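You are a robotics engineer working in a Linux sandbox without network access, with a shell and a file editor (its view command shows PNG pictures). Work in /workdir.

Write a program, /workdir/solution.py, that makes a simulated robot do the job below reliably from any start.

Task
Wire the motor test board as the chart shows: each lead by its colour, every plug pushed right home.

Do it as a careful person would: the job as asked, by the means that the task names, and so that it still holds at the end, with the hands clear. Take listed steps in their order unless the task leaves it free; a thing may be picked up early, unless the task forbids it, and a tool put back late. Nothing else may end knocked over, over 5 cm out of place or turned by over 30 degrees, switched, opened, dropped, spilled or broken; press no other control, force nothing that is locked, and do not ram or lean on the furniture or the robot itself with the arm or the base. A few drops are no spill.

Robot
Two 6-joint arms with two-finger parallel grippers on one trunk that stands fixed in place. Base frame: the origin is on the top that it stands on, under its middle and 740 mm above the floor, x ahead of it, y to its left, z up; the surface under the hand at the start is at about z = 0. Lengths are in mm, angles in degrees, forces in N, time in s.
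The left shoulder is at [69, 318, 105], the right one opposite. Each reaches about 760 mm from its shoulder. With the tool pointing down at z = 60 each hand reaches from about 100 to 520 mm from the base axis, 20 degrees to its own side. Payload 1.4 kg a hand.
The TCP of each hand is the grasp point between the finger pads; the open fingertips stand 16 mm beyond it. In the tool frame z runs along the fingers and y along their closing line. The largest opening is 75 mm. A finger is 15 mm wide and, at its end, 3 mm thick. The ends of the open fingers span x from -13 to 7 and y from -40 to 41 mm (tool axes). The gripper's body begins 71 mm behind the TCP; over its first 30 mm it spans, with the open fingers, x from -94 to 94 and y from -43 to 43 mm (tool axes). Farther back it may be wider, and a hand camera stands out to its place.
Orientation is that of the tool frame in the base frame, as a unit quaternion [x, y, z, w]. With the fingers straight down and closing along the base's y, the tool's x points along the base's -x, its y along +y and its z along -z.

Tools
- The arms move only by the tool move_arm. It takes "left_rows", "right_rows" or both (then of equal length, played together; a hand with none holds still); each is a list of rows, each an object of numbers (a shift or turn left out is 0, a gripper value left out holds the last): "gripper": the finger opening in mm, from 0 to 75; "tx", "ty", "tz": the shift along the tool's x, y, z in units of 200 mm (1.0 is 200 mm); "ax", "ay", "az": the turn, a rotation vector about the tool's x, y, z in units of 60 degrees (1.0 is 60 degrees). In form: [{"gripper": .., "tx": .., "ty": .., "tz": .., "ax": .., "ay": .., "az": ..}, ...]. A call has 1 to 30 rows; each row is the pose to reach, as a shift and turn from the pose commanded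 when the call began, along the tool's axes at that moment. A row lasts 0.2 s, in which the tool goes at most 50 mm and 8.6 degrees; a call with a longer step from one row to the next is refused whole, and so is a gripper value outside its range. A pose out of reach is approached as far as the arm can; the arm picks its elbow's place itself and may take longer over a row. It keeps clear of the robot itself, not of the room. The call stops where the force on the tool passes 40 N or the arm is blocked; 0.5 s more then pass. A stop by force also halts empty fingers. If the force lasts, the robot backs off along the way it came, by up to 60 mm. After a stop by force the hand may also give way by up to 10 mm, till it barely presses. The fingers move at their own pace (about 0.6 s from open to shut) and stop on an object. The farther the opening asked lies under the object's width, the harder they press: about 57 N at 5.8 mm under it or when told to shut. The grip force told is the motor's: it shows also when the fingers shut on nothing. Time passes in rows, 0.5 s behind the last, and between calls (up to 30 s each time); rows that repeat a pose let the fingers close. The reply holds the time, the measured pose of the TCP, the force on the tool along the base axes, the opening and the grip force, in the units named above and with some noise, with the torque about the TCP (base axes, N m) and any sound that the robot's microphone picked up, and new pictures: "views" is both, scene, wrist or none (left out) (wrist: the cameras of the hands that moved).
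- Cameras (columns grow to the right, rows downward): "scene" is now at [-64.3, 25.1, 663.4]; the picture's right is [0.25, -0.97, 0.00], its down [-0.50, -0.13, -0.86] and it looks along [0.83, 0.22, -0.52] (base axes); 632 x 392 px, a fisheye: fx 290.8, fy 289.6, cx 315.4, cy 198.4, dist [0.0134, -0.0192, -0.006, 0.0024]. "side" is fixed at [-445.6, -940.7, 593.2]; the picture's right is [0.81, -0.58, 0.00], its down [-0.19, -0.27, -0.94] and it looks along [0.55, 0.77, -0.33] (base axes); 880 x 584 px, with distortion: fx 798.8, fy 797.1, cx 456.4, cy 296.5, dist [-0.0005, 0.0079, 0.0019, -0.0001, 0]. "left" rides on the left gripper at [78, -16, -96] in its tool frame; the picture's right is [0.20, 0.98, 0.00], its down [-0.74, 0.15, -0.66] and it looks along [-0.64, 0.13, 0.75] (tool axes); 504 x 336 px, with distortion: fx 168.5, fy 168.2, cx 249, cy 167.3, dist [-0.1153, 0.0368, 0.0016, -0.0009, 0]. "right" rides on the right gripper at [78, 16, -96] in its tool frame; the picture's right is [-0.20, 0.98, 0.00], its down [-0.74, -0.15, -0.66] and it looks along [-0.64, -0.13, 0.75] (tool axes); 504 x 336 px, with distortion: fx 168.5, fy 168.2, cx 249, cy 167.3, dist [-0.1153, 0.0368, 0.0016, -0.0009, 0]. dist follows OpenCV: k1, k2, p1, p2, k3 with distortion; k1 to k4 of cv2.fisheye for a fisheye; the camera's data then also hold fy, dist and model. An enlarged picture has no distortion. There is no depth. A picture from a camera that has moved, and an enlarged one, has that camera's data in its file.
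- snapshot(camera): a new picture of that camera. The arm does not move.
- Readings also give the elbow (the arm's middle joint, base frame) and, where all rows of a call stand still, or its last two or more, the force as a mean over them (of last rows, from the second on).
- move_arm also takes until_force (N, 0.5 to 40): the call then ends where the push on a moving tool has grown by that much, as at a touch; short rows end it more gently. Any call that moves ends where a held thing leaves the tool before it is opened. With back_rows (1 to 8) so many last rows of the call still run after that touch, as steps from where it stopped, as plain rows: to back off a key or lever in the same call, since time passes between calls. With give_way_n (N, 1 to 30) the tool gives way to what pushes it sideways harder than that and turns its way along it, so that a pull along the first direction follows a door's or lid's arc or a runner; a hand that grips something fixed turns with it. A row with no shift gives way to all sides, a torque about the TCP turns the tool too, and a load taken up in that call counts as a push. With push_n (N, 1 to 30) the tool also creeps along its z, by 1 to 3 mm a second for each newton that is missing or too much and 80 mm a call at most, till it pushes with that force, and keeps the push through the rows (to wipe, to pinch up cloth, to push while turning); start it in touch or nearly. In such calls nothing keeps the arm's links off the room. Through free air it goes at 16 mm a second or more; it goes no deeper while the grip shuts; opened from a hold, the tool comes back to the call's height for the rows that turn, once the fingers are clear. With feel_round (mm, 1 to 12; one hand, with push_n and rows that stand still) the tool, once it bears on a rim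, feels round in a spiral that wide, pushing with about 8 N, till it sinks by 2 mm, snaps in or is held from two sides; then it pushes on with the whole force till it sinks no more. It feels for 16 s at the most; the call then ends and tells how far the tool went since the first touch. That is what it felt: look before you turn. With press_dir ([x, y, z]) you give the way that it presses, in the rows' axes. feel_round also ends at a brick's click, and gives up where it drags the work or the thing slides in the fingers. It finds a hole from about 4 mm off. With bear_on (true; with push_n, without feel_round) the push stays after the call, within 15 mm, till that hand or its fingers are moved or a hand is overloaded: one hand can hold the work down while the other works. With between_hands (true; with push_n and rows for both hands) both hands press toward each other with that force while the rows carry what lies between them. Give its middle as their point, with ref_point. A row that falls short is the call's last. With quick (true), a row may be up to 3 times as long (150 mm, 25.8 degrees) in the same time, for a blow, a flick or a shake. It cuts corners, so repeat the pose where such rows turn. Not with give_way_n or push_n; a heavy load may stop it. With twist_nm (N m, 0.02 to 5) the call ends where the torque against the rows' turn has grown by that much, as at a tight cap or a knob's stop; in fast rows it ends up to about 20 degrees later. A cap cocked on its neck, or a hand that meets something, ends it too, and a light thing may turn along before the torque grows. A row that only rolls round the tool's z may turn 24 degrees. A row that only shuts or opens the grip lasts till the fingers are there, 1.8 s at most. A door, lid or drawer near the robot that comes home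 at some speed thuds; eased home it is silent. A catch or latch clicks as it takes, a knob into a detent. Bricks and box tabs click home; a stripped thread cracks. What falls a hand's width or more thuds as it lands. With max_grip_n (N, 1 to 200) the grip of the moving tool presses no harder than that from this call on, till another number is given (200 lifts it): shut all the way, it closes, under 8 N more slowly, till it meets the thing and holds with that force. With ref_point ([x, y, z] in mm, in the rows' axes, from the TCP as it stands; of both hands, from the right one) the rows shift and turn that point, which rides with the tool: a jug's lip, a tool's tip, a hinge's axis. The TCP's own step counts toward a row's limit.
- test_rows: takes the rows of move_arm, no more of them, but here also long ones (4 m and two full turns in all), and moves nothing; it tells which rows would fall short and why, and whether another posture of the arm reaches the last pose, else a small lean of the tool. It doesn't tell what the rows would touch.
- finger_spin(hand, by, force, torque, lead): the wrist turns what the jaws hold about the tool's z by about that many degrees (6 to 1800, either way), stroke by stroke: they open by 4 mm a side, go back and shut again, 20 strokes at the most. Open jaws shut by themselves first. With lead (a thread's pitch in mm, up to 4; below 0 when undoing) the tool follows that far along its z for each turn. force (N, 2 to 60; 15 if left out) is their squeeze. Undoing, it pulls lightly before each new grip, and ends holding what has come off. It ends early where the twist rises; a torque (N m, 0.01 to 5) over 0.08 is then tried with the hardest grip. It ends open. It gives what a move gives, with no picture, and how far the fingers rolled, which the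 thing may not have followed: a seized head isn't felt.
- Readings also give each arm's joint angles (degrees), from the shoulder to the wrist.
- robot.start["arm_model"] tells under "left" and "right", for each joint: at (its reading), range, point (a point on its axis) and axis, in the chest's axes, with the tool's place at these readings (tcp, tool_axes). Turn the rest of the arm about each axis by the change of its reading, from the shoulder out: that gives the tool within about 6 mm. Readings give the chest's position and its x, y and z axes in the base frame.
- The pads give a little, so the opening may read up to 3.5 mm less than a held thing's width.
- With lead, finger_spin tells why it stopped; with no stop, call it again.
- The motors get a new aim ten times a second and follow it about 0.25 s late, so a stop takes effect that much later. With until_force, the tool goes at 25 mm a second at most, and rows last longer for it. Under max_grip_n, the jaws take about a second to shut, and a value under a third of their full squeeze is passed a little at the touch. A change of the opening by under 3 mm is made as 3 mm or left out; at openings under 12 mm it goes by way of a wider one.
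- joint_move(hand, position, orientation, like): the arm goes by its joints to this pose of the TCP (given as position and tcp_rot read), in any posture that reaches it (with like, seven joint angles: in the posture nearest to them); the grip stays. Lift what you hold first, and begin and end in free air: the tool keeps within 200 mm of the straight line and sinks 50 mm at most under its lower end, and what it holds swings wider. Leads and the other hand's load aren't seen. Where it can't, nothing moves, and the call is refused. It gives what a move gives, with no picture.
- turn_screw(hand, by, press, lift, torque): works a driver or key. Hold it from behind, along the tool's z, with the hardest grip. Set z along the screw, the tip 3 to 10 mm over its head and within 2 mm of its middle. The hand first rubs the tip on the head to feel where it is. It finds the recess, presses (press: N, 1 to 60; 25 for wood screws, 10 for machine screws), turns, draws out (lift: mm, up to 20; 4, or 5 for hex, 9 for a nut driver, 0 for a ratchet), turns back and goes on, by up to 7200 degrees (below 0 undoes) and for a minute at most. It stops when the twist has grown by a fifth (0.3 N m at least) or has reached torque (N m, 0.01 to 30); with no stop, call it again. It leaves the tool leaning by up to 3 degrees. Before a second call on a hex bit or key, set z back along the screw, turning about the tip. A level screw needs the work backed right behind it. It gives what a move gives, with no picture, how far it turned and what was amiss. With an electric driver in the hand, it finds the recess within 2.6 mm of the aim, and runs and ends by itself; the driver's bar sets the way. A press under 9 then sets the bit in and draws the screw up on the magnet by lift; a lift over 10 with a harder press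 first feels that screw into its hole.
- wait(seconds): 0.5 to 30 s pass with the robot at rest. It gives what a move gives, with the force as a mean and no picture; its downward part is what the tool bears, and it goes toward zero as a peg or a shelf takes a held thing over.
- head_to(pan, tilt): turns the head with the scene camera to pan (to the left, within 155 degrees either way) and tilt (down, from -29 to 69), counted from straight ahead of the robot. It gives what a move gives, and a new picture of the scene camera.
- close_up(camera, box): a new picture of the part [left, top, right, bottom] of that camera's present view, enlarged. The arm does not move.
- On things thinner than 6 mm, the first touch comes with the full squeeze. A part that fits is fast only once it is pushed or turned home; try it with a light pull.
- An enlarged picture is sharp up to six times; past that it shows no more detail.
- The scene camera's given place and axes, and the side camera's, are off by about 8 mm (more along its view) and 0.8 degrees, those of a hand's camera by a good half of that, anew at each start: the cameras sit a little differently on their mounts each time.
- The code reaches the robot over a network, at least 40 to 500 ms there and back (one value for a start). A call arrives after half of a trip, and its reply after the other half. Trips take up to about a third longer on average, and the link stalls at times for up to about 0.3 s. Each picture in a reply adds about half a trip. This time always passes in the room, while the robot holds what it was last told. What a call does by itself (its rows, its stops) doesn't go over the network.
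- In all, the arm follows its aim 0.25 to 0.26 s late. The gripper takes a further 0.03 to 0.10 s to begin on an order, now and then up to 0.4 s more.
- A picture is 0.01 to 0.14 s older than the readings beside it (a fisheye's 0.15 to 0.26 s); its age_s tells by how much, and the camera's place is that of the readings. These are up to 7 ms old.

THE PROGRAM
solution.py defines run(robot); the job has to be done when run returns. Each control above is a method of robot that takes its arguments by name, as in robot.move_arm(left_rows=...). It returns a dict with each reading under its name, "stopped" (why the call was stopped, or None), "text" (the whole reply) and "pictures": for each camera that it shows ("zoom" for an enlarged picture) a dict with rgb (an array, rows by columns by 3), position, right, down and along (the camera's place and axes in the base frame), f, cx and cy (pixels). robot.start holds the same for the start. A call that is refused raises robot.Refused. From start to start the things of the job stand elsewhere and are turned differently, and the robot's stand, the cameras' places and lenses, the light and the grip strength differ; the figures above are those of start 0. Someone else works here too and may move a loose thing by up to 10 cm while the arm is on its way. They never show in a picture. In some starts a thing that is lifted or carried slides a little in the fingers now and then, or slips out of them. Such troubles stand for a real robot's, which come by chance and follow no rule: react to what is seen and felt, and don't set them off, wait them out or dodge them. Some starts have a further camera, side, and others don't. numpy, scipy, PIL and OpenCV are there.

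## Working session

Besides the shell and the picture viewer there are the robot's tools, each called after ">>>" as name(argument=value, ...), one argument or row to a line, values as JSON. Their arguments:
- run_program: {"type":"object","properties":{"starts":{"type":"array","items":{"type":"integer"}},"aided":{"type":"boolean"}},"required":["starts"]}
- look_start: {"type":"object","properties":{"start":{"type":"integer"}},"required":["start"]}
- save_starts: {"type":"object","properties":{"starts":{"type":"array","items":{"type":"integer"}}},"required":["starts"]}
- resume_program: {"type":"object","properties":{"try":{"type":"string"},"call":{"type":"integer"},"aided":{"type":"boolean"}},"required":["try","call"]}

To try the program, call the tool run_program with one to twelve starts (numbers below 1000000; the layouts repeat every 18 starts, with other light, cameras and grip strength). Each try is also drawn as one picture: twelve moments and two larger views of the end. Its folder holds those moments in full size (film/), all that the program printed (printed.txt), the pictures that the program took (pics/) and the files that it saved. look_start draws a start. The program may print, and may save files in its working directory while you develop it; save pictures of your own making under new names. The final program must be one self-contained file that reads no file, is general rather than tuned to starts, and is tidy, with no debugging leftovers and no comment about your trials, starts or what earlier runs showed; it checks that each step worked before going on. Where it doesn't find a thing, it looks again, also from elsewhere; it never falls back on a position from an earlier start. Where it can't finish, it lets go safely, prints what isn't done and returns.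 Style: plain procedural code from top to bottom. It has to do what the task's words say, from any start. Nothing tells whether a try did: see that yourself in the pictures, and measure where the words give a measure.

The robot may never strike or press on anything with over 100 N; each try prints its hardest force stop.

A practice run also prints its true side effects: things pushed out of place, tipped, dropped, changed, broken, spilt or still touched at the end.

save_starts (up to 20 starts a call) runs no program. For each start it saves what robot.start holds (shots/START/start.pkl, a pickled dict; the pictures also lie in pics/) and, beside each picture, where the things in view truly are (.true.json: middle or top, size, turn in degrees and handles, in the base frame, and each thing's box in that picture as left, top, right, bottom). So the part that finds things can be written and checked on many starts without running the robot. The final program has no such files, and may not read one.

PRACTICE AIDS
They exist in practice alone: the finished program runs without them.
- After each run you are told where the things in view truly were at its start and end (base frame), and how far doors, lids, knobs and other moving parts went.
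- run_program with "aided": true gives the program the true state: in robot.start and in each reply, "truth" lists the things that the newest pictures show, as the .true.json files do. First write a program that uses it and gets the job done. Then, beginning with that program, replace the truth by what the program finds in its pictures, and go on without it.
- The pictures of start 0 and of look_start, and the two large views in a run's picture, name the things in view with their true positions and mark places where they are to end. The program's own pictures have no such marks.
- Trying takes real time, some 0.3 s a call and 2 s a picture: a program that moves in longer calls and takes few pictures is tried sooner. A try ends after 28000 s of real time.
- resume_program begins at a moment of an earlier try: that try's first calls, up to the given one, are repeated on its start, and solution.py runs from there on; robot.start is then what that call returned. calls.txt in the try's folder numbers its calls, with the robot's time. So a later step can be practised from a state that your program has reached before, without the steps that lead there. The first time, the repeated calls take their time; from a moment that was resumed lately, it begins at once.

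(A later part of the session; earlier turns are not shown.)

```bash
cd /workdir && cat src/p5_job.py
```

```text
# ---------------------------------------------------------------- picking

def grasp_pose(job, plug, tilt, roll=0, twist=0, along=HEEL):
    """The tool's pose with its pads on a loose plug and its tips as low as the plug's underside."""
    azimuth = heading(plug[1]) + 180 + twist
    rotation = turn(roll * direction(azimuth)) @ tool_rotation(azimuth, tilt)
    grip = plug[0] + along * plug[1]
    corners = grip + (list(itertools.product((-3, 5), (-4, 4), (16,))) - PAD) @ rotation.T
    floor = np.clip(ground(job, corners).max(), grip[2] - BODY_RADIUS, grip[2] - 3)
    return grip - rotation @ PAD + (floor - corners[:, 2].min()) * UP, rotation


def as_held(pose, plug):
    """A plug in the tool's frame, once the fingers have shut on it at a pose."""
    way = unit(plug[1] @ pose[1] * [1, 0, 1])
    return (plug[0] + HEEL * plug[1] - pose[0]) @ pose[1] * [1, 0, 1] - HEEL * way, way


def backed_off(pose, distance):
    return pose[0] + distance * unit(UP - pose[1][:, 2]), pose[1]


def can_stand(job, hand, pose, gap):
    """Whether the tool can come down to a pose."""
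    above = backed_off(pose, 45)
    # A tool that leans to one side lands on its lower finger and sinks as it shuts.
    landed = (pose[0] + (gap / 2 - 2) * abs(pose[1][2, 1]) * UP, pose[1])
    return (slack(job, hand, pose) > 3 and slack(job, hand, above) > 1
            and clear(job, hand, landed, gap, 10) and clear(job, hand, above, gap + 12, 10))


def grasp_choices(job, hand, plug):
    """(cost, pose, room between the fingers) of the grasps within reach.

    From a cost of 200 on, a grasp is only good for moving the plug.
    """
    lying = hinge(plug)[2] < ground(job, hinge(plug)) + 11
    for tilt, roll, twist in itertools.product(range(-25, 46, 7), (0, 9, -9, 18, -18, 28, -28), range(0, 360, 15)):
        first = grasp_pose(job, plug, tilt, roll, twist)
        skew = np.degrees(np.arcsin(min(abs(plug[1] @ first[1][:, 1]), 1)))
        if skew > 46 or slack(job, hand, first) < 2:
            continue
        awkward = roll ** 2 / (3 if lying else 12) + 1.5 * skew
        awkward += sum(150 if length(turn_between(first[1], rotation)) < 20 else 80
                       for place, rotation in job["failed grasps"] if length(plug[0] - place) < 8)
        held = as_held(first, plug)
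        costs = [(200 + abs(tilt) + abs(along) + 3 * max(HEEL - along, 0),
                  grasp_pose(job, plug, tilt, roll, twist, along)) for along in (-7, 4, 12, -18, -27)]
        if 10 < held_angle(held) < 100 and skew < 31 and swings_safely(held):
            costs.append((0.8 * abs(tilt + 11) + 0.4 * (held_angle(held) - 80), first))
        for (cost, pose), (gap, risk) in itertools.product(costs, ((28, 0), (22, 20), (16, 100), (9, 250))):
            yield awkward + cost + risk, pose, gap


def plan_grasp(job, hand, plug, like=None):
    """The best of a hand's grasp choices that has room; rather one that is like a given pose."""
    def rank(choice):
        return choice[0] + (length(turn_between(like[1], choice[1][1])) if like else 0)

    for cost, pose, gap in sorted(grasp_choices(job, hand, plug), key=rank):
        if can_stand(job, hand, pose, gap):
            return cost, pose, gap
    return np.inf, None, None


def holds_plug(job, hand):
    return 7.5 < opening(job, hand) < 12


def holds_lead(job, hand):
    return 1.5 < opening(job, hand) < 12


def pick(job, hand, colour, plug):
    """Take up a loose plug; returns the plug in the tool's frame."""
    _, pose, gap = plan_grasp(job, hand, plug)
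    for _ in range(4):
        if pose is None:
            raise Trouble("the plug is out of reach")
        planned = pose
        found = look_closely(job, hand, colour, backed_off(pose, 45), plug[0], 55)
        if not found:
            job["mistaken"].append(plug[0])
            raise Trouble("the plug is not where it seemed to be")
        plug, _ = min(found, key=lambda other: length(other[0][0] - plug[0]) - 150 * other[1])
        _, pose, gap = plan_grasp(job, hand, plug, planned)
        if pose and length(pose[0] - planned[0]) < 20 and length(turn_between(pose[1], planned[1])) < 22:
            break
    else:
        raise Trouble("the plug does not show clearly")
    # Beside another plug the fingers open so little that one of them wedges in between.
    crowded = sum(length(other[0] - tool_point(pose, PAD)) < 26 for other, _ in found) > 1
    slide(job, hand, (pose[0] + 22 * UP, pose[1]), 15, grip=16 if crowded else np.clip(gap - 2, 18, 24))
    come_down(job, hand, PAD, tool_point(pose, PAD), 1.3, 4)
    # A finger that has landed on something may get past it with the jaws nearly shut.
    if tool_point(true_pose(job, hand), PAD)[2] > tool_point(pose, PAD)[2] + 1.6 and not crowded:
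        relax(job, hand)
        set_grip(job, hand, 14)
        come_down(job, hand, PAD, tool_point(pose, PAD), 2.5, 4)
    set_grip(job, hand, 0)
    if not holds_lead(job, hand):
        job["failed grasps"].append((plug[0], pose[1]))
        raise Trouble("the fingers did not close on the plug alone")
    job["held"] = as_held(true_pose(job, hand), plug)
    position, rotation = backed_off(pose, 45)
    for name in filled_sockets(job, colour):
        job["tether"] = socket_place(job["board"], name) + 45 * UP
        position = position + 0.08 * at_height(job["tether"] - position, 0)
    slide(job, hand, (position, rotation), 15)
    return job["held"]


def let_go(job, hand):
    """Open the fingers a little and draw them off."""
    relax(job, hand)
    set_grip(job, hand, 26)
    job["tether"] = None
    slide(job, hand, backed_off(true_pose(job, hand), 55), 15)


# ---------------------------------------------------------------- standing a plug up

def held_angle(held):
    return np.degrees(np.arctan2(held[1][0], held[1][2]))


def hinge(held):
    """The point that a held plug turns about between the pads."""
    return held[0] + HEEL * held[1]


def held_at(point, angle):
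    way = turn([0, angle, 0]) @ UP
    return point - HEEL * way, way


def look_at_held(job, hand, held):
    """An enlarged picture of the held plug's front end, as a view in the tool's frame."""
    pose = true_pose(job, hand)
    return in_frame(look_from_hand(job, hand, ball(tool_point(pose, held[0] + SHOULDER * held[1]), 20)), pose)


def held_image(view, colour, held):
    """The three colours of a close picture of a held plug, and its tint."""
    light, body = cv2.GaussianBlur(np.log(view["rgb"] + 15), (0, 0), 1.2), tint(view, colour, held[0])[..., 0]
    if colour == "black":  # a pin in the shade is as neutral as the body, but not as dark
        body *= ramp(light[..., 1] - np.percentile(light[..., 1], 2), 0.65, 0.35)
    return np.dstack([light, body])


def front_score(view, image, middles, ways):
    """How well the edges and the tint in an image fit the shoulders and pins of plugs."""
    rays = unit(middles + SHOULDER * ways - view["place"])
    sides = unit(np.cross(ways, rays))[:, None]
    forward = np.cross(rays[:, None], sides)
    away = (ways * rays).sum(-1)[:, None, None]
    squash = np.abs(away) + 0.02
    # A probe lies on a circle round the plug: (along the plug, radius, angle from straight ahead).
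    probes = [(SHOULDER - 0.1, BODY_RADIUS - 0.1, angle) for angle in (12, 34, 46, 58)]
    probes += [(11, BODY_RADIUS, 90), (19.5, PIN_RADIUS, 90), (20.7, PIN_RADIUS, 90)]
    probes += [(PIN_END, 1.75, angle) for angle in (5, 18, 32, 45)]
    along, radius, angle = np.array([(a, r, side * b) for a, r, b in probes for side in (-1, 1)]).T[..., None]
    sine, cosine = np.sin(np.radians(angle)), np.cos(np.radians(angle))
    points = middles[:, None] + along * ways[:, None] + radius * (sine * sides + squash * cosine * forward)
    # A pin that points toward the camera hides the middle of the shoulder and shows its own foot.
    points[:, :2] += np.minimum(away, 0) * 8.2 * forward
    normals = 0.2 * unit(squash * sine * sides + cosine * forward)
    steps = sample(image, to_pixel(view, points - normals)) - sample(image, to_pixel(view, points + normals))
    edges = length(steps[..., :3])
    inside, outside = (sample(image, to_pixel(view, (points + out * normals)[:, :10]))[..., 3] for out in (-3, 3))
    return (edges / (edges + 0.4)).mean(1) + (inside - outside) @ np.r_[0.05, 0.05, [0.015] * 8]


def fit_held(views, colour, held, slide_spread, angle_spread):
    """The held plug as the pictures show it, given what was expected and how surely; and how clear it is."""
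    images = [held_image(view, colour, held) for view in views]

    def plugs(changes):
        along, across, aside, angle = changes.T[..., None]
        ways = direction(0, 90 - held_angle(held) - angle[:, 0])
        return hinge(held) + (along - HEEL) * ways + across * np.cross([0, 1, 0], ways) + aside * [0, 1, 0], ways

    def score(changes):
        middles, ways = plugs(changes)
        fits = np.mean([front_score(view, image, middles, ways) for view, image in zip(views, images)], 0)
        off_the_pads = np.maximum(hinge((middles, ways)) - [5, 2, 14], 0).sum(1)
        return fits - 0.02 * off_the_pads - 0.015 * np.log1p((changes / [slide_spread, 1, 1, angle_spread]) ** 2).sum(1)

    angles = np.arange(-9, 112, 3) - held_angle(held)
    grid = np.array(list(itertools.product(np.arange(-16, 16, 0.35), (0,), np.arange(-3, 4) * 0.55, angles)))
    fits = [best_of(score, start, [0.3, 0.5, 0.2, 1.2], 6, 120) for start in grid[score(grid).argsort()[-8:]]]
    best, clearness = max(fits, key=lambda fit: fit[1])
    middles, ways = plugs(best[None])
    return (middles[0], ways[0]), clearness


def swing_pose(held, wall, part):
    """The tool's pose when part (0 to 1) of the swing against a wall is done."""
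    spot, normal = wall
    first_tilt = max(HELD_ANGLE, held_angle(held) - 55)
    rotation = tool_rotation(heading(normal), first_tilt + min(part, 1) * (HELD_ANGLE - first_tilt))
    lean = (held_angle(held) - first_tilt) * (1 - part)
    heel = spot + PIN_RADIUS * normal + SWING_ARM * direction(heading(normal), 90 - lean) - lean / 25 * UP
    return heel - rotation @ hinge(held), rotation


def swing(job, hand, held, wall, beyond):
    """Hold the plug lightly and draw its pin against a wall until the plug stands upright."""
    def out(pose):
        return (tool_point(pose, hinge(held)) - wall[0]) @ wall[1] - PIN_RADIUS

    position, rotation = swing_pose(held, wall, 0)
    start = (position + 6.5 * wall[1], rotation)
    travel(job, hand, (start[0] + 18 * UP, rotation))
    come_down(job, hand, PAD, tool_point(start, PAD), 1.8, 0)
    set_grip(job, hand, 0, LIGHT_GRIP)
    parts = np.linspace(1, 0, 21)
    outs = [out(swing_pose(held, wall, part)) for part in parts]
    for _ in range(12):
        left = out(true_pose(job, hand))
        if left < 2.5 - beyond:
            break
        position, rotation = pose = swing_pose(held, wall, min(np.interp(left, outs, parts) + 0.08, 1))
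        press_on(job, hand, (position + (max(left - 7, -2 - beyond) - out(pose)) * wall[1], rotation))
    set_grip(job, hand, 0)
    slide(job, hand, (true_pose(job, hand)[0] + 6 * wall[1] + 24 * UP, rotation), 12)


def firmly_held(job, hand, held):
    x, _, z = hinge(held)
    return holds_plug(job, hand) and -12 < x < 4.5 and -1 < z < 14.5 and 2 < held_angle(held) < 106


def swings_safely(held):
    """Whether a plug's hinge keeps clear of the pads' edges, above all of the sloping one that it creeps toward."""
    x, _, z = hinge(held)
    return z < 13 and z - x < 15.5


def see_held(job, hand, colour, expected):
    """The held plug and the views that show it; in doubt, the hand shows it against other backgrounds too."""
    views = []
    for looks_left in range(2, -1, -1):
        views.append(look_at_held(job, hand, expected))
        held, clearness = fit_held(views, colour, expected, 3, 8)
        if not looks_left or clearness > 0.5 and (len(views) > 1 or length(pin_end(held) - pin_end(expected)) < 7):
            break
        position, rotation = true_pose(job, hand)
        travel(job, hand, true_pose(job, hand, raised(job, hand, (position, rotation), position[2] + 22)))
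    job["held"] = held
    if clearness < 0.27 or not firmly_held(job, hand, held):
        raise Trouble("the plug has slipped in the fingers")
    return held, views


def find_wall(job, hand, held, sockets):
    """A spot on a block's side, near the sockets, where a hand can swing its plug: (spot, normal)."""
    walls = []
    for x0, x1, y0, y1, _ in BLOCKS:
        walls += [((x, y), azimuth) for x, azimuth in ((x0, 180), (x1, 0)) for y in np.arange(y0 + 14, y1 - 13, 12)]
        walls += [((x, y), azimuth) for y, azimuth in ((y0, -90), (y1, 90)) for x in np.arange(x0 + 14, x1 - 13, 10)]
    middle = np.mean([SOCKETS[name] for name in sockets], 0)
    for place, azimuth in sorted(walls, key=lambda wall: length(wall[0] - middle)):
        wall = (from_board(job["board"], at_height(place, TOP - 9)), direction(azimuth + job["board"][2]))
        if ground(job, wall[0] + 28 * wall[1]) < TOP and all(
                can_stand(job, hand, swing_pose(held, wall, part), 24) for part in (0, 0.5, 1)):
            return wall
    return None


def stand_up(job, hand, held, colour):
    """Bring the held plug in line with the fingers; returns it and the views that show it so."""
    target, expected = empty_sockets(job, colour)[0], held
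    sockets = [target, *filled_sockets(job, colour)]
    wall = find_wall(job, hand, held, sockets)
    rotation = swing_pose(held, wall, 0)[1]
    # A low way in leaves the lead's loose end where it was laid.
    travel(job, hand, (at_height(wall[0], TOP + 16) - rotation @ pin_end(held), rotation), 105 * (len(sockets) == 1))
    track_board(job)
    for swings in range(4):
        held, views = see_held(job, hand, colour, expected)
        if held_angle(held) < HELD_ANGLE + 12 + 3 * swings and way_in(job, hand, held, target) is not None:
            return held, views
        wall = find_wall(job, hand, held, sockets)
        if wall is None or swings == 3 or held_angle(held) < HELD_ANGLE + 4 or not swings_safely(held):
            break
        swing(job, hand, held, wall, 2.5 * swings)
        expected = held_at(hinge(held), HELD_ANGLE + 4)
    raise Trouble("the plug cannot be stood up")


# ---------------------------------------------------------------- plugging in

def pin_end(plug):
    return plug[0] + PIN_END * plug[1]


def upright_pose(held, azimuth, place):
    """The tool's pose that holds the plug upright with the end of its pin at a place."""
    rotation = tool_rotation(azimuth, held_angle(held))
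    return place - rotation @ pin_end(held), rotation


def way_in(job, hand, held, name):
    """An azimuth at which a hand can push its plug into a socket, or None."""
    socket = socket_place(job["board"], name)
    outward = np.clip(heading(socket - ARM_BASE[hand]), -60, 60)
    job = dict(job, seated=set(job["seated"]) - {name})
    for azimuth in outward + np.array([0, 20, -20, 40, -40, 60, -60, 80, -80]):
        if can_stand(job, hand, upright_pose(held, azimuth, socket - 9 * UP), 26):
            return azimuth
    return None


def takers(job, name):
    """The hands that can push a plug into a socket, rather those that have reach to spare."""
    for angles in ((12, 28), (18, 28), (25,)):
        hands = [hand for hand in HANDS
                 if all(way_in(job, hand, held_at(PAD, angle), name) is not None for angle in angles)]
        if hands:
            break
    return sorted(hands, key=lambda hand: reach_of(hand, socket_place(job["board"], name)))


def sunk(job, hand, held):
    """How far the pin's end is below the sockets' tops."""
    return TOP - tool_point(true_pose(job, hand), pin_end(held))[2]


def touch_and_look(job, hand, held, colour, views, socket, azimuth, side):
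    """Rest the pin beside a socket; returns the held plug and the socket's place as they show there."""
    for offset in (10.5 * side, -10.5 * side):
        beside = socket + 2 * direction(azimuth) + offset * direction(azimuth + 90)
        travel(job, hand, upright_pose(held, azimuth, beside + 12 * UP))
        come_down(job, hand, pin_end(held), beside, 2, 7)
        close = look_at_held(job, hand, held)
        plug, _ = fit_held([close, *views], colour, held, 2, 3)
        pose = true_pose(job, hand)
        ray = unit(pin_end(plug) - close["place"])
        depth_error = sunk(job, hand, plug) / (pose[1] @ ray)[2]
        if abs(depth_error) < 10 and firmly_held(job, hand, plug):
            seen, clearness = socket_near(out_of_frame(close, pose), socket)
            return (plug[0] + depth_error * ray, plug[1]), seen if clearness > 0.3 else socket
    raise Trouble("the pin does not come to rest beside its socket")


def plausible(job, colour, found):
    """Those finds that are within their lead's reach and have not turned out to be something else."""
    tethers = [socket_place(job["board"], name) for name in filled_sockets(job, colour)]
    return [(plug, quality) for plug, quality in found
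            if all(length(plug[0] - other) > 12 for other in job["mistaken"])
            and all(length(plug[0] - tether) < 280 for tether in tethers)]


def push_home(job, hand, held, azimuth, place):
    """Push down on a pin that rests at a place, and once more after it snaps in; returns whether it is home."""
    job["sounds"].clear()
    home = motor_angles(job, hand, upright_pose(held, azimuth, place - 9 * UP))
    with contextlib.suppress(Trouble):
        for force in (8, 17, 22, 26, 29):
            snapped = bool(job["sounds"])
            drive(job, hand, [pushing(hand, home, pin_end(held), -force * UP)], step=10)
            if snapped and force > 20 or sunk(job, hand, held) < 3:
                break
    drive(job, hand, [pushing(hand, home, pin_end(held), -3 * UP)], step=15)
    relax(job, hand)
    return job["sounds"][-1:] == ["snap"] and sunk(job, hand, held) > 6


def plug_in(job, hand, held, colour, views, name):
    """Set the pin on a socket, and around it if it does not drop in there, and push the plug home."""
    azimuth = way_in(job, hand, held, name)
    around = level_grid((-4, -4), (4.1, 4.1), 0.5, 0).reshape(-1, 3)
    for side in (1, -1, 1):
        plug, socket = touch_and_look(job, hand, held, colour, views, socket_place(job["board"], name), azimuth,
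                                      side * (np.sign(azimuth) or 1))
        chances = np.exp(-length(around) ** 2 / 5)
        for _ in range(4):
            aim = socket + around[((length(around[:, None] - around) < 1.6) @ chances).argmax()]
            slide(job, hand, upright_pose(plug, azimuth, aim + 7 * UP), 12)
            come_down(job, hand, pin_end(plug), aim, 0.7, 8)
            landed = at_height(tool_point(true_pose(job, hand), pin_end(plug)), TOP)
            if sunk(job, hand, plug) > 0.5 and push_home(job, hand, plug, azimuth, landed):
                return
            chances *= ramp(length(socket + around - landed), 0.5, 2) + 0.1
    raise Trouble(f"the plug does not go into socket {name}")


def pull_out(job, hand, name):
    """Take a plug out of its socket again; returns the plug in the tool's frame."""
    socket, azimuth = socket_place(job["board"], name), way_in(job, hand, held_at(PAD, 25), name)
    if azimuth is None:
        raise Trouble(f"socket {name} is out of reach")
    held = job["held"] = held_at(PAD - [2, 0, 5], 25)
    position, rotation = pose = upright_pose(held, azimuth, socket - 8.5 * UP)
    travel(job, hand, (position + 14 * UP - 28 * direction(azimuth), rotation), grip=30)
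    slide(job, hand, (position + 8 * UP, rotation), 10)
    come_down(job, hand, PAD, tool_point(pose, PAD), 1.3, 0)
    set_grip(job, hand, 0)
    if not holds_plug(job, hand):
        raise Trouble(f"the fingers did not close on the plug in socket {name}")
    job["sounds"].clear()
    joints = read_joints(job, hand)
    for force in (7, 11, 14, 17, 20, 24):
        drive(job, hand, [pushing(hand, joints, pin_end(held), force * UP)], step=10)
        if "pop" in job["sounds"] or sunk(job, hand, held) < -8:
            del job["seated"][name]
            slide(job, hand, (position + 40 * UP, rotation), 15)
            return held
    let_go(job, hand)
    raise Trouble(f"the plug does not come out of socket {name}")


# ---------------------------------------------------------------- laying plugs down

def flat_room(job, plug, step=1):
    """How much empty ground, level within a step, lies all round a plug, up to 50 mm."""
    radii = np.arange(5, 55, 5)
    points = plug[0] + radii[:, None, None] * at_height(circle(16), 0)
    level = np.abs(ground(job, points) + BODY_RADIUS - plug[0][2]) < step
    return 5 * np.cumprod((level & (room_around(job, points + 30 * UP) > 14)).all(1)).sum()


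def lying_at(job, place, azimuth):
    return at_height(place, ground(job, place) + BODY_RADIUS), direction(azimuth)


def handiness(job, hand, plug):
    """A quick guess at the cost of a hand's grasp on a plug that comes to lie about like this."""
    for tilt in (-25, -15, -5, 5):
        poses = [backed_off(grasp_pose(job, plug, tilt, 0, twist), 45) for twist in (-12, 12)]
        if all(slack(job, hand, pose) > 4 for pose in poses) and clear(job, hand, grasp_pose(job, plug, tilt), 22, 25):
            return tilt + 25
    return 200


def spots_near(job, name):
    """Ways for a plug to lie while the other end of its lead is in a socket."""
    socket = socket_place(job["board"], name)
    spots = [lying_at(job, socket + distance * direction(azimuth), azimuth)
             for distance in (165, 150, 180, 135, 195) for azimuth in range(0, 360, 8)]
    return [spot for spot in spots if spot[0][2] < TOP and flat_room(job, spot) >= 20]


def hanging_pose(job, hand, place, height):
    """A pose of the tool at that height from which the lead's other plug hangs over a place."""
    outward = at_height(place - ARM_BASE[hand], 0)
    reach = max(length(outward) - HANG_OUT, NEAREST)
    rotation = tool_rotation(heading(outward), 30 + 28 * ramp(reach, 390, 540))
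    return true_pose(job, hand, raised(job, hand, (at_height(ARM_BASE[hand], 0) + reach * unit(outward), rotation), height))


def trail(job, hand, socket, next_hands, earlier):
    """The direction from a socket in which a lead's loose plug is easy to take, wherever it comes to rest."""
    def cost(azimuth):
        spots = [lying_at(job, socket + distance * direction(azimuth), azimuth) for distance in (120, 150, 180, 215)]
        cramped = reach_of(hand, spots[-1][0]) < NEAREST + 15
        awkward = min(sum(handiness(job, each, spot) for spot in spots[:3]) for each in next_hands or HANDS)
        roomy = sum((spot[0][2] < TOP) * np.sqrt(flat_room(job, spot, 13)) for spot in spots)
        tried = sum(length(spots[1][0] - place) < 50 for place in earlier)
        doubled_back = max(-direction(azimuth) @ unit(at_height(socket - ARM_BASE[hand], 0)), 0)
        return 300 * cramped + awkward - 20 * roomy + 250 * tried + 200 * doubled_back

    return direction(min(range(0, 360, 6), key=cost))


def lay_other_plug(job, hand, colour, sockets):
    """Lift the whole lead, set its hanging plug down and trail it toward the first socket."""
    socket = socket_place(job["board"], sockets[0])
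    way = trail(job, hand, socket, takers(job, sockets[1]), job["trails"].setdefault(colour, []))
    job["trails"][colour].append(socket + 150 * way)
    job["last seen"][colour] = [socket + 150 * way]
    travel(job, hand, hanging_pose(job, hand, socket + 225 * way, CARRY_HEIGHT), CARRY_HEIGHT, HANG_DOWN)
    if not holds_plug(job, hand):
        raise Trouble("the plug has slipped out of the fingers")
    move(job, hand, [hanging_pose(job, hand, socket + distance * way, HANG_DOWN - down)
                     for distance, down in ((225, -50), (225, 0), (195, 35), (155, 75), (110, 110))], step=22)


def put_down(job, hand, held, colour, taker):
    """Lay the held plug down where the taker can get a good grasp on it."""
    tethers = filled_sockets(job, colour)
    places = [(x, y, 0) for x in range(-100, 101, 50) for y in (-250, 250, -320, 320)] + [(-190, 0, 0)]
    spots = spots_near(job, tethers[0]) if tethers else [
        lying_at(job, place, azimuth) for place in from_board(job["board"], places) for azimuth in range(0, 360, 30)]
    forward, here = np.sign(held[1][0]), true_pose(job, hand)[0]
    tilt = np.clip(held_angle(held) - 90 * forward, -25, 35)
    for spot in sorted(spots, key=lambda spot: (handiness(job, taker, spot) - 2 * flat_room(job, spot)
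                                                + 0.05 * length(spot[0] - here))):
        for lean in (0, 12, -12, 24):
            position, rotation = grasp_pose(job, spot, tilt + lean, 0, 90 - 90 * forward)
            lowest = tool_point((position, rotation), pin_end(held))[2]
            pose = (position + max(3, spot[0][2] - lowest) * UP, rotation)
            if can_stand(job, hand, pose, 26):
                travel(job, hand, pose)
                let_go(job, hand)
                job["last seen"][colour] = [spot[0]]
                return
    raise Trouble("there is nowhere to put the plug down")
```

```bash
cd /workdir && cat src/p9_run.py; cat m3.py m7.py
```

```text
# ---------------------------------------------------------------- the job

def empty_sockets(job, colour):
    """The sockets that a lead has yet to go into, the outer one first."""
    return sorted(set(job["wiring"][colour]) - set(job["seated"]), key=lambda name: -length(SOCKETS[name]))


def filled_sockets(job, colour):
    return [name for name in job["wiring"][colour] if name in job["seated"]]


def look_for(job, colour, place, size):
    """The loose plugs of a colour that the head sees round a place, each with how clear it is."""
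    place = at_height(place, 0)
    found = plausible(job, colour, find_plugs(job, look_from_head(job, place, size), colour, place, size + 30))
    if size <= 150:
        return found
    closer = []
    for (middle, _), _ in found[:3]:
        if all(quality < 0.65 for _, quality in closer):
            closer += look_for(job, colour, middle, 150)
    return closer


def locate(job, colour):
    """The loose plugs of a colour; the head looks where they last were, then all over, round the arms."""
    x, y, _ = job["board"]
    tethers = [socket_place(job["board"], name) for name in filled_sockets(job, colour)]
    wide = tethers or [(450, y + 440), (220, y + 450), (480, y - 420), (x, y), (200, y - 420)]
    looks = [(place, 150, stance) for place in job["last seen"].get(colour, []) for stance in STANCES]
    looks += [(place, 330, stance) for stance in STANCES[:3 - len(tethers)] for place in wide]
    found, done = [], []
    for place, size, stance in looks:
        if any(place is other for other in done):
            continue
        hand = "left" if place[1] > 0 else "right"
        park(job, other_hand(hand))
        park(job, hand, stance)
        found = distinct_plugs(found + look_for(job, colour, place, size), 0)
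        if size <= 150 and in_sight(job, {"place": job["eye"]}, ball(at_height(place, 0), 50)).all():
            done.append(place)
        elif size <= 150 and stance != STANCES[-1] and all(length(plug[0] - place) > 50 for plug, _ in found):
            continue
        enough = 0.52 if size <= 150 else 0 if place is wide[-1] else 0.65
        if any(quality > enough for _, quality in found):
            job["last seen"][colour] = [found[0][0][0]]
            return [plug for plug, quality in found[:2 - len(tethers)] if quality > 0.65 * found[0][1]]
    job["mistaken"].clear()
    return []


def search_by_hand(job, colour):
    """The loose plugs of a colour that a hand's camera shows from above where they last were."""
    for place in job["last seen"].get(colour, []):
        place = at_height(place, 20)
        hand = min(HANDS, key=lambda each: reach_of(each, place))

        def outlook(pose):
            shown = in_picture(hand_camera(job, hand, pose), place + at_height(110 * circle(8), 0), 20).sum()
            return 20 * clear(job, hand, pose, 40, 25) + shown - length(pose[0] - place) / 60

        azimuths = heading(place - ARM_BASE[hand]) + np.array([0, 40, -40, 80, -80])
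        poses = [true_pose(job, hand, raised(job, hand, (place - back * direction(azimuth), tool_rotation(azimuth, 0)), 175))
                 for azimuth in azimuths for back in (30, 70, 110, 150)]
        park(job, other_hand(hand))
        found = plausible(job, colour, look_closely(job, hand, colour, max(poses, key=outlook), place, 170))
        if found and found[0][1] > 0.42:
            return [plug for plug, quality in found[:2] if quality > 0.8 * found[0][1]]
    return []


def take_plug(job, colour, stuck):
    """Get a plug of a lead into a hand: a loose one or, to lay the lead afresh, the one that is plugged in."""
    hands, filled = takers(job, empty_sockets(job, colour)[0]), filled_sockets(job, colour)
    choices = []
    for search in () if filled and stuck else (search_by_hand, locate) if job["tries"] == 3 else (locate, search_by_hand):
        choices = [(plan_grasp(job, hand, plug)[0], hand, plug) for plug in search(job, colour) for hand in HANDS]
        choices = [choice for choice in choices if choice[0] < (430 if filled else np.inf)]
        if choices:
            break
    if choices:
        _, hand, plug = min(choices, key=lambda choice: choice[0] + 200 * (choice[1] not in hands))
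    elif filled and takers(job, filled[0]):
        hand = takers(job, filled[0])[0]
    else:
        raise Trouble("no loose plug is in sight and within reach")
    park(job, other_hand(hand))
    job["busy"] = hand
    return hand, pick(job, hand, colour, plug) if choices else pull_out(job, hand, filled[0])


def next_plug(job, colour, stuck):
    """Put a plug into the first of its lead's empty sockets, or else move it to where that can be done."""
    hand, held = take_plug(job, colour, stuck)
    sockets = empty_sockets(job, colour)
    hands = takers(job, sockets[0]) or [hand]
    if not (hand in hands and firmly_held(job, hand, held) and find_wall(job, hand, held, sockets)):
        put_down(job, hand, held, colour, hand if hand in hands else hands[0])
        return
    if len(sockets) == 2:
        lay_other_plug(job, hand, colour, sockets)
    held, views = stand_up(job, hand, held, colour)
    plug_in(job, hand, held, colour, views, sockets[0])
    job["seated"][sockets[0]] = colour
    job["tries"] = 0
    let_go(job, hand)


def free_hand(job, colour):
    """After a mishap, put down whatever the busy hand holds and draw it off."""
    hand = job["busy"]
    job["last seen"][colour] = [true_pose(job, hand)[0], *job["last seen"].get(colour, [])[:1]]
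    with contextlib.suppress(Trouble):
        if holds_lead(job, hand):
            set_grip(job, hand, 0)
            put_down(job, hand, job["held"], colour, hand)
            return
    with contextlib.suppress(Trouble):
        let_go(job, hand)


def wire(job, colour):
    """Plug in both ends of a lead, trying again after each mishap."""
    job["tries"] = 0
    for _ in range(14):
        try:
            if not empty_sockets(job, colour):
                return
            inspect(job)
            job["tries"] += 1
            next_plug(job, colour, job["tries"] % 5 == 0)
        except Trouble as trouble:
            print(f"{colour} lead: {trouble}")
            free_hand(job, colour)


def new_job(robot):
    job = {"robot": robot, "reply": robot.start, "whole": robot.start["pictures"], "sounds": [],
           "seated": {}, "last seen": {}, "trails": {}, "mistaken": [], "failed grasps": [],
           "busy": "left", "held": held_at(PAD, HELD_ANGLE), "tether": None,
           "wiring": {}, "chart": None, "walls": [], "heaps": np.zeros((200, 400))}
    job["eye"] = as_view(job["whole"]["scene"])["place"]
    job["command"] = {hand: read_joints(job, hand) for hand in HANDS}
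    job["camera"] = {hand: in_frame(as_view(job["whole"][hand]), read_pose(job, hand)) for hand in HANDS}
    return job


def prepare(job):
    """Find the board, read the chart and calibrate; returns whether all that worked."""
    cameras = ("scene",) + HANDS
    job.update(offset=dict.fromkeys(HANDS, np.zeros(6)), shift=dict.fromkeys(HANDS, np.zeros(3)),
               mount=dict.fromkeys(cameras, np.zeros(6)), balance={camera: np.ones(3) for camera in cameras})
    try:
        find_board(job)
        for hand in HANDS:
            park(job, hand)
            anchor(job, hand)
        survey(job)
        calibrate(job)
        survey(job)
        remember_board(job)
    except Trouble as trouble:
        print(f"Getting ready: {trouble}")
        return False
    return True


def lead_order(job):
    """Far sockets before near ones, and inner before outer."""
    first = {colour: SOCKETS[names[0]] for colour, names in job["wiring"].items()}
    return sorted(first, key=lambda colour: (-first[colour][0], abs(first[colour][1])))


def run(robot):
    job = new_job(robot)
    if not any(prepare(job) for _ in range(3)):
        print("Not done: no lead is plugged in.")
        return
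    for _ in range(3):
        for colour in lead_order(job):
            wire(job, colour)
        with contextlib.suppress(Trouble):
            inspect(job)
        missing = [f"{colour} into {name}" for colour in job["wiring"] for name in empty_sockets(job, colour)]
        if not missing:
            print("The board is wired as the chart shows.")
            return
    print("Not done: " + ", ".join(missing) + ".")
def hook(name,after=None,before=None):
    f=globals()[name]
    def g(*a,**k):
        if before: before(*a,**k)
        r=f(*a,**k)
        if after: after(r,*a,**k)
        return r
    globals()[name]=g
def B(job,p): return to_board(job['board'],p).round().astype(int)
def f1(x): return round(float(x),1)
_print=print
def log(*a): _print(f"[{D['n']} t{D['job']['reply']['clock']:.0f} r{time.time()-D['t0']:.0f}]",*a,file=D['f'],flush=True)
class Enough(BaseException): pass
def print(*a):
    log('!!',*a);D['troubles']=D.get('troubles',0)+1
    if 'Traceback' in str(a) or 'File' in str(a): _print(*a)
def tr(job): return [(B(job,t['centre']).tolist(),t.get('tilt')) for t in true_plugs(D['c'])]
def begin(job,c,s):
    D.update(c=c);call(job,'wait',seconds=.5);save(job,f"job{D['n']}");log('==',c,empty_sockets(job,c),'stuck'*s)
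    if D.get('troubles',0)>=TROUBLES or time.time()-D['t0']>SECONDS: raise Enough
hook('solve_calibration',lambda r,job,s,t:log('cal',round(r,2),job['board'],list(t),[len(v) for v in s.values()]))
hook('next_plug',before=begin)
hook('track_board',lambda r,job:(D['b'] is job['board'] or log('  board moved',job['board']-D['b']),rec('board',job,r[0])),lambda job:D.update(b=job['board']))
hook('pull_out',lambda r,job,h,n:log(' pulled',h,n,*D['steps']),lambda *a:D.update(steps=[]))
hook('set_grip',lambda r,job,h,o,force=200:o==0 and force==200 and traceback.extract_stack()[-3].name in('pick','pull_out') and log('  shut',opening(job,h),tool_point(true_pose(job,h),PAD)-D['aim']))
hook('free_hand',before=lambda job,c:log('  free',opening(job,job['busy']),*D.get('steps',[])))
hook('find_plugs',lambda r,job,v,c,near,rad:(rec('hand' if rad<100 else 'head',job,v,near=near,radius=rad,colour=c),log('  see',rad,[(B(job,p[0]).tolist(),round(heading(p[1])),round(float(q),2)) for p,q in r[:3]])))
def stereo(r,job,vs,c,near,rad):
    rec('hand',job,vs[1],near=near,radius=rad,colour=c,other=dict(vs[0],rgb=np.uint8(np.clip(vs[0]['rgb']+.5,0,255))))
    log('  ste',rad,[(B(job,p[0]).tolist(),round(heading(p[1])),round(np.degrees(np.arccos(-p[1][2]))),round(float(q),2)) for p,q in r[:3]],'T',[t for t in tr(job) if length(t[0]-B(job,near))<rad+20])
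hook('triangulate_plugs',stereo)
def hang(r,job,h,pose,height=None,hanging=0,**k):
    if hanging and HANG: rec('end',job,look_from_head(job,true_pose(job,h)[0]-100*UP,170))
HANG=0
hook('travel',hang)
hook('pick',lambda r,job,h,c,p,*a:log(' picked',h,hinge(r),round(held_angle(r)),opening(job,h)))
hook('put_down',lambda r,job,*a:log(' put down',B(job,job['last seen'][D['c']][0])))
hook('lay_other_plug',lambda r,job,*a:log(' laid',B(job,job['last seen'][D['c']][0])))
hook('look_at_held',lambda r,job,h,held:rec('held',job,r,hand=h,colour=D['c'],held=held))
hook('fit_held',lambda r,v,c,held,*a:log('  held',hinge(r[0]),f1(held_angle(r[0])),'exp',f1(held_angle(held)),round(float(r[1]),2),opening(D['job'],D['job']['busy']),tr(D['job'])))
def step(r,job,h,p):
    held,w=D['sw'];q=tool_point(true_pose(job,h),hinge(held))-w[0];D['steps'].append(f"{q@w[1]-PIN_RADIUS:.0f},{q[2]:.0f},{(job['command'][h]-read_joints(job,h))[3]:.1f},{opening(job,h)}")
hook('press_on',lambda *a:'swing' in [f.name for f in traceback.extract_stack()] and step(*a))
hook("swing",lambda r,job,h,held,w,b:log('  swung at',B(job,w[0]),round(heading(w[1])),*D['steps']),lambda job,h,held,w,b:D.update(sw=(held,w),steps=[]))
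hook('socket_near',lambda r,v,g:D.update(sq=r[1]))
hook('touch_and_look',lambda r,job,h,held,c,v,s,az,side:log('  touch az',round(az),'hinge',hinge(r[0]),'socket off',(r[1]-s)[:2],round(D['sq'],2)))
hook('come_down',lambda r,job,h,p,t,tol,b:D.update(aim=t) or tol<1 and log('  down',tool_point(true_pose(job,h),p)-t))
hook('pushing',lambda r,h,j,p,f:D['steps'].append(f"{TOP-tool_point(true_pose(D['job'],h),p)[2]:.1f}/{D['job']['reply'][h+'_ft_force'][2]:.0f}"))
hook('anchor',before=lambda job,h:log('  anchor',h,job['command'][h]-read_joints(job,h)))
hook('plan_grasp',lambda r,job,h,p,like=None:like and r[1] and log('  plan',h,round(r[0]),r[2],read_joints(job,h).round()))
hook('push_home',lambda r,job,h,held,az,s:log('  push',r,tool_point(true_pose(job,h),pin_end(held))-s,job['sounds'],*D['steps']),lambda *a:D.update(steps=[]))
def main(job):
    D['job']=job;D['f']=open('log.txt','w')
    try:
        if not job['wiring']: prepare(job)
        if 'looks' not in job: job['chart']=(job['board'],job['chart'][0]);[park(job,h) for h in HANDS];remember_board(job)
        for c in ORDER or lead_order(job): wire(job,c)
    except Enough: pass
    if holds_lead(job,job['busy']): let_go(job,job['busy'])
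    inspect(job)
    rec('end',job,look_from_head(job,from_board(job['board'],[20,0,40]),230))
    _print(len(job['seated']),'seated',D.get('troubles',0),'troubles',round(time.time()-D['t0']),'s')
ORDER=None;TROUBLES=4;SECONDS=1200
TROUBLES=12;SECONDS=2400
```

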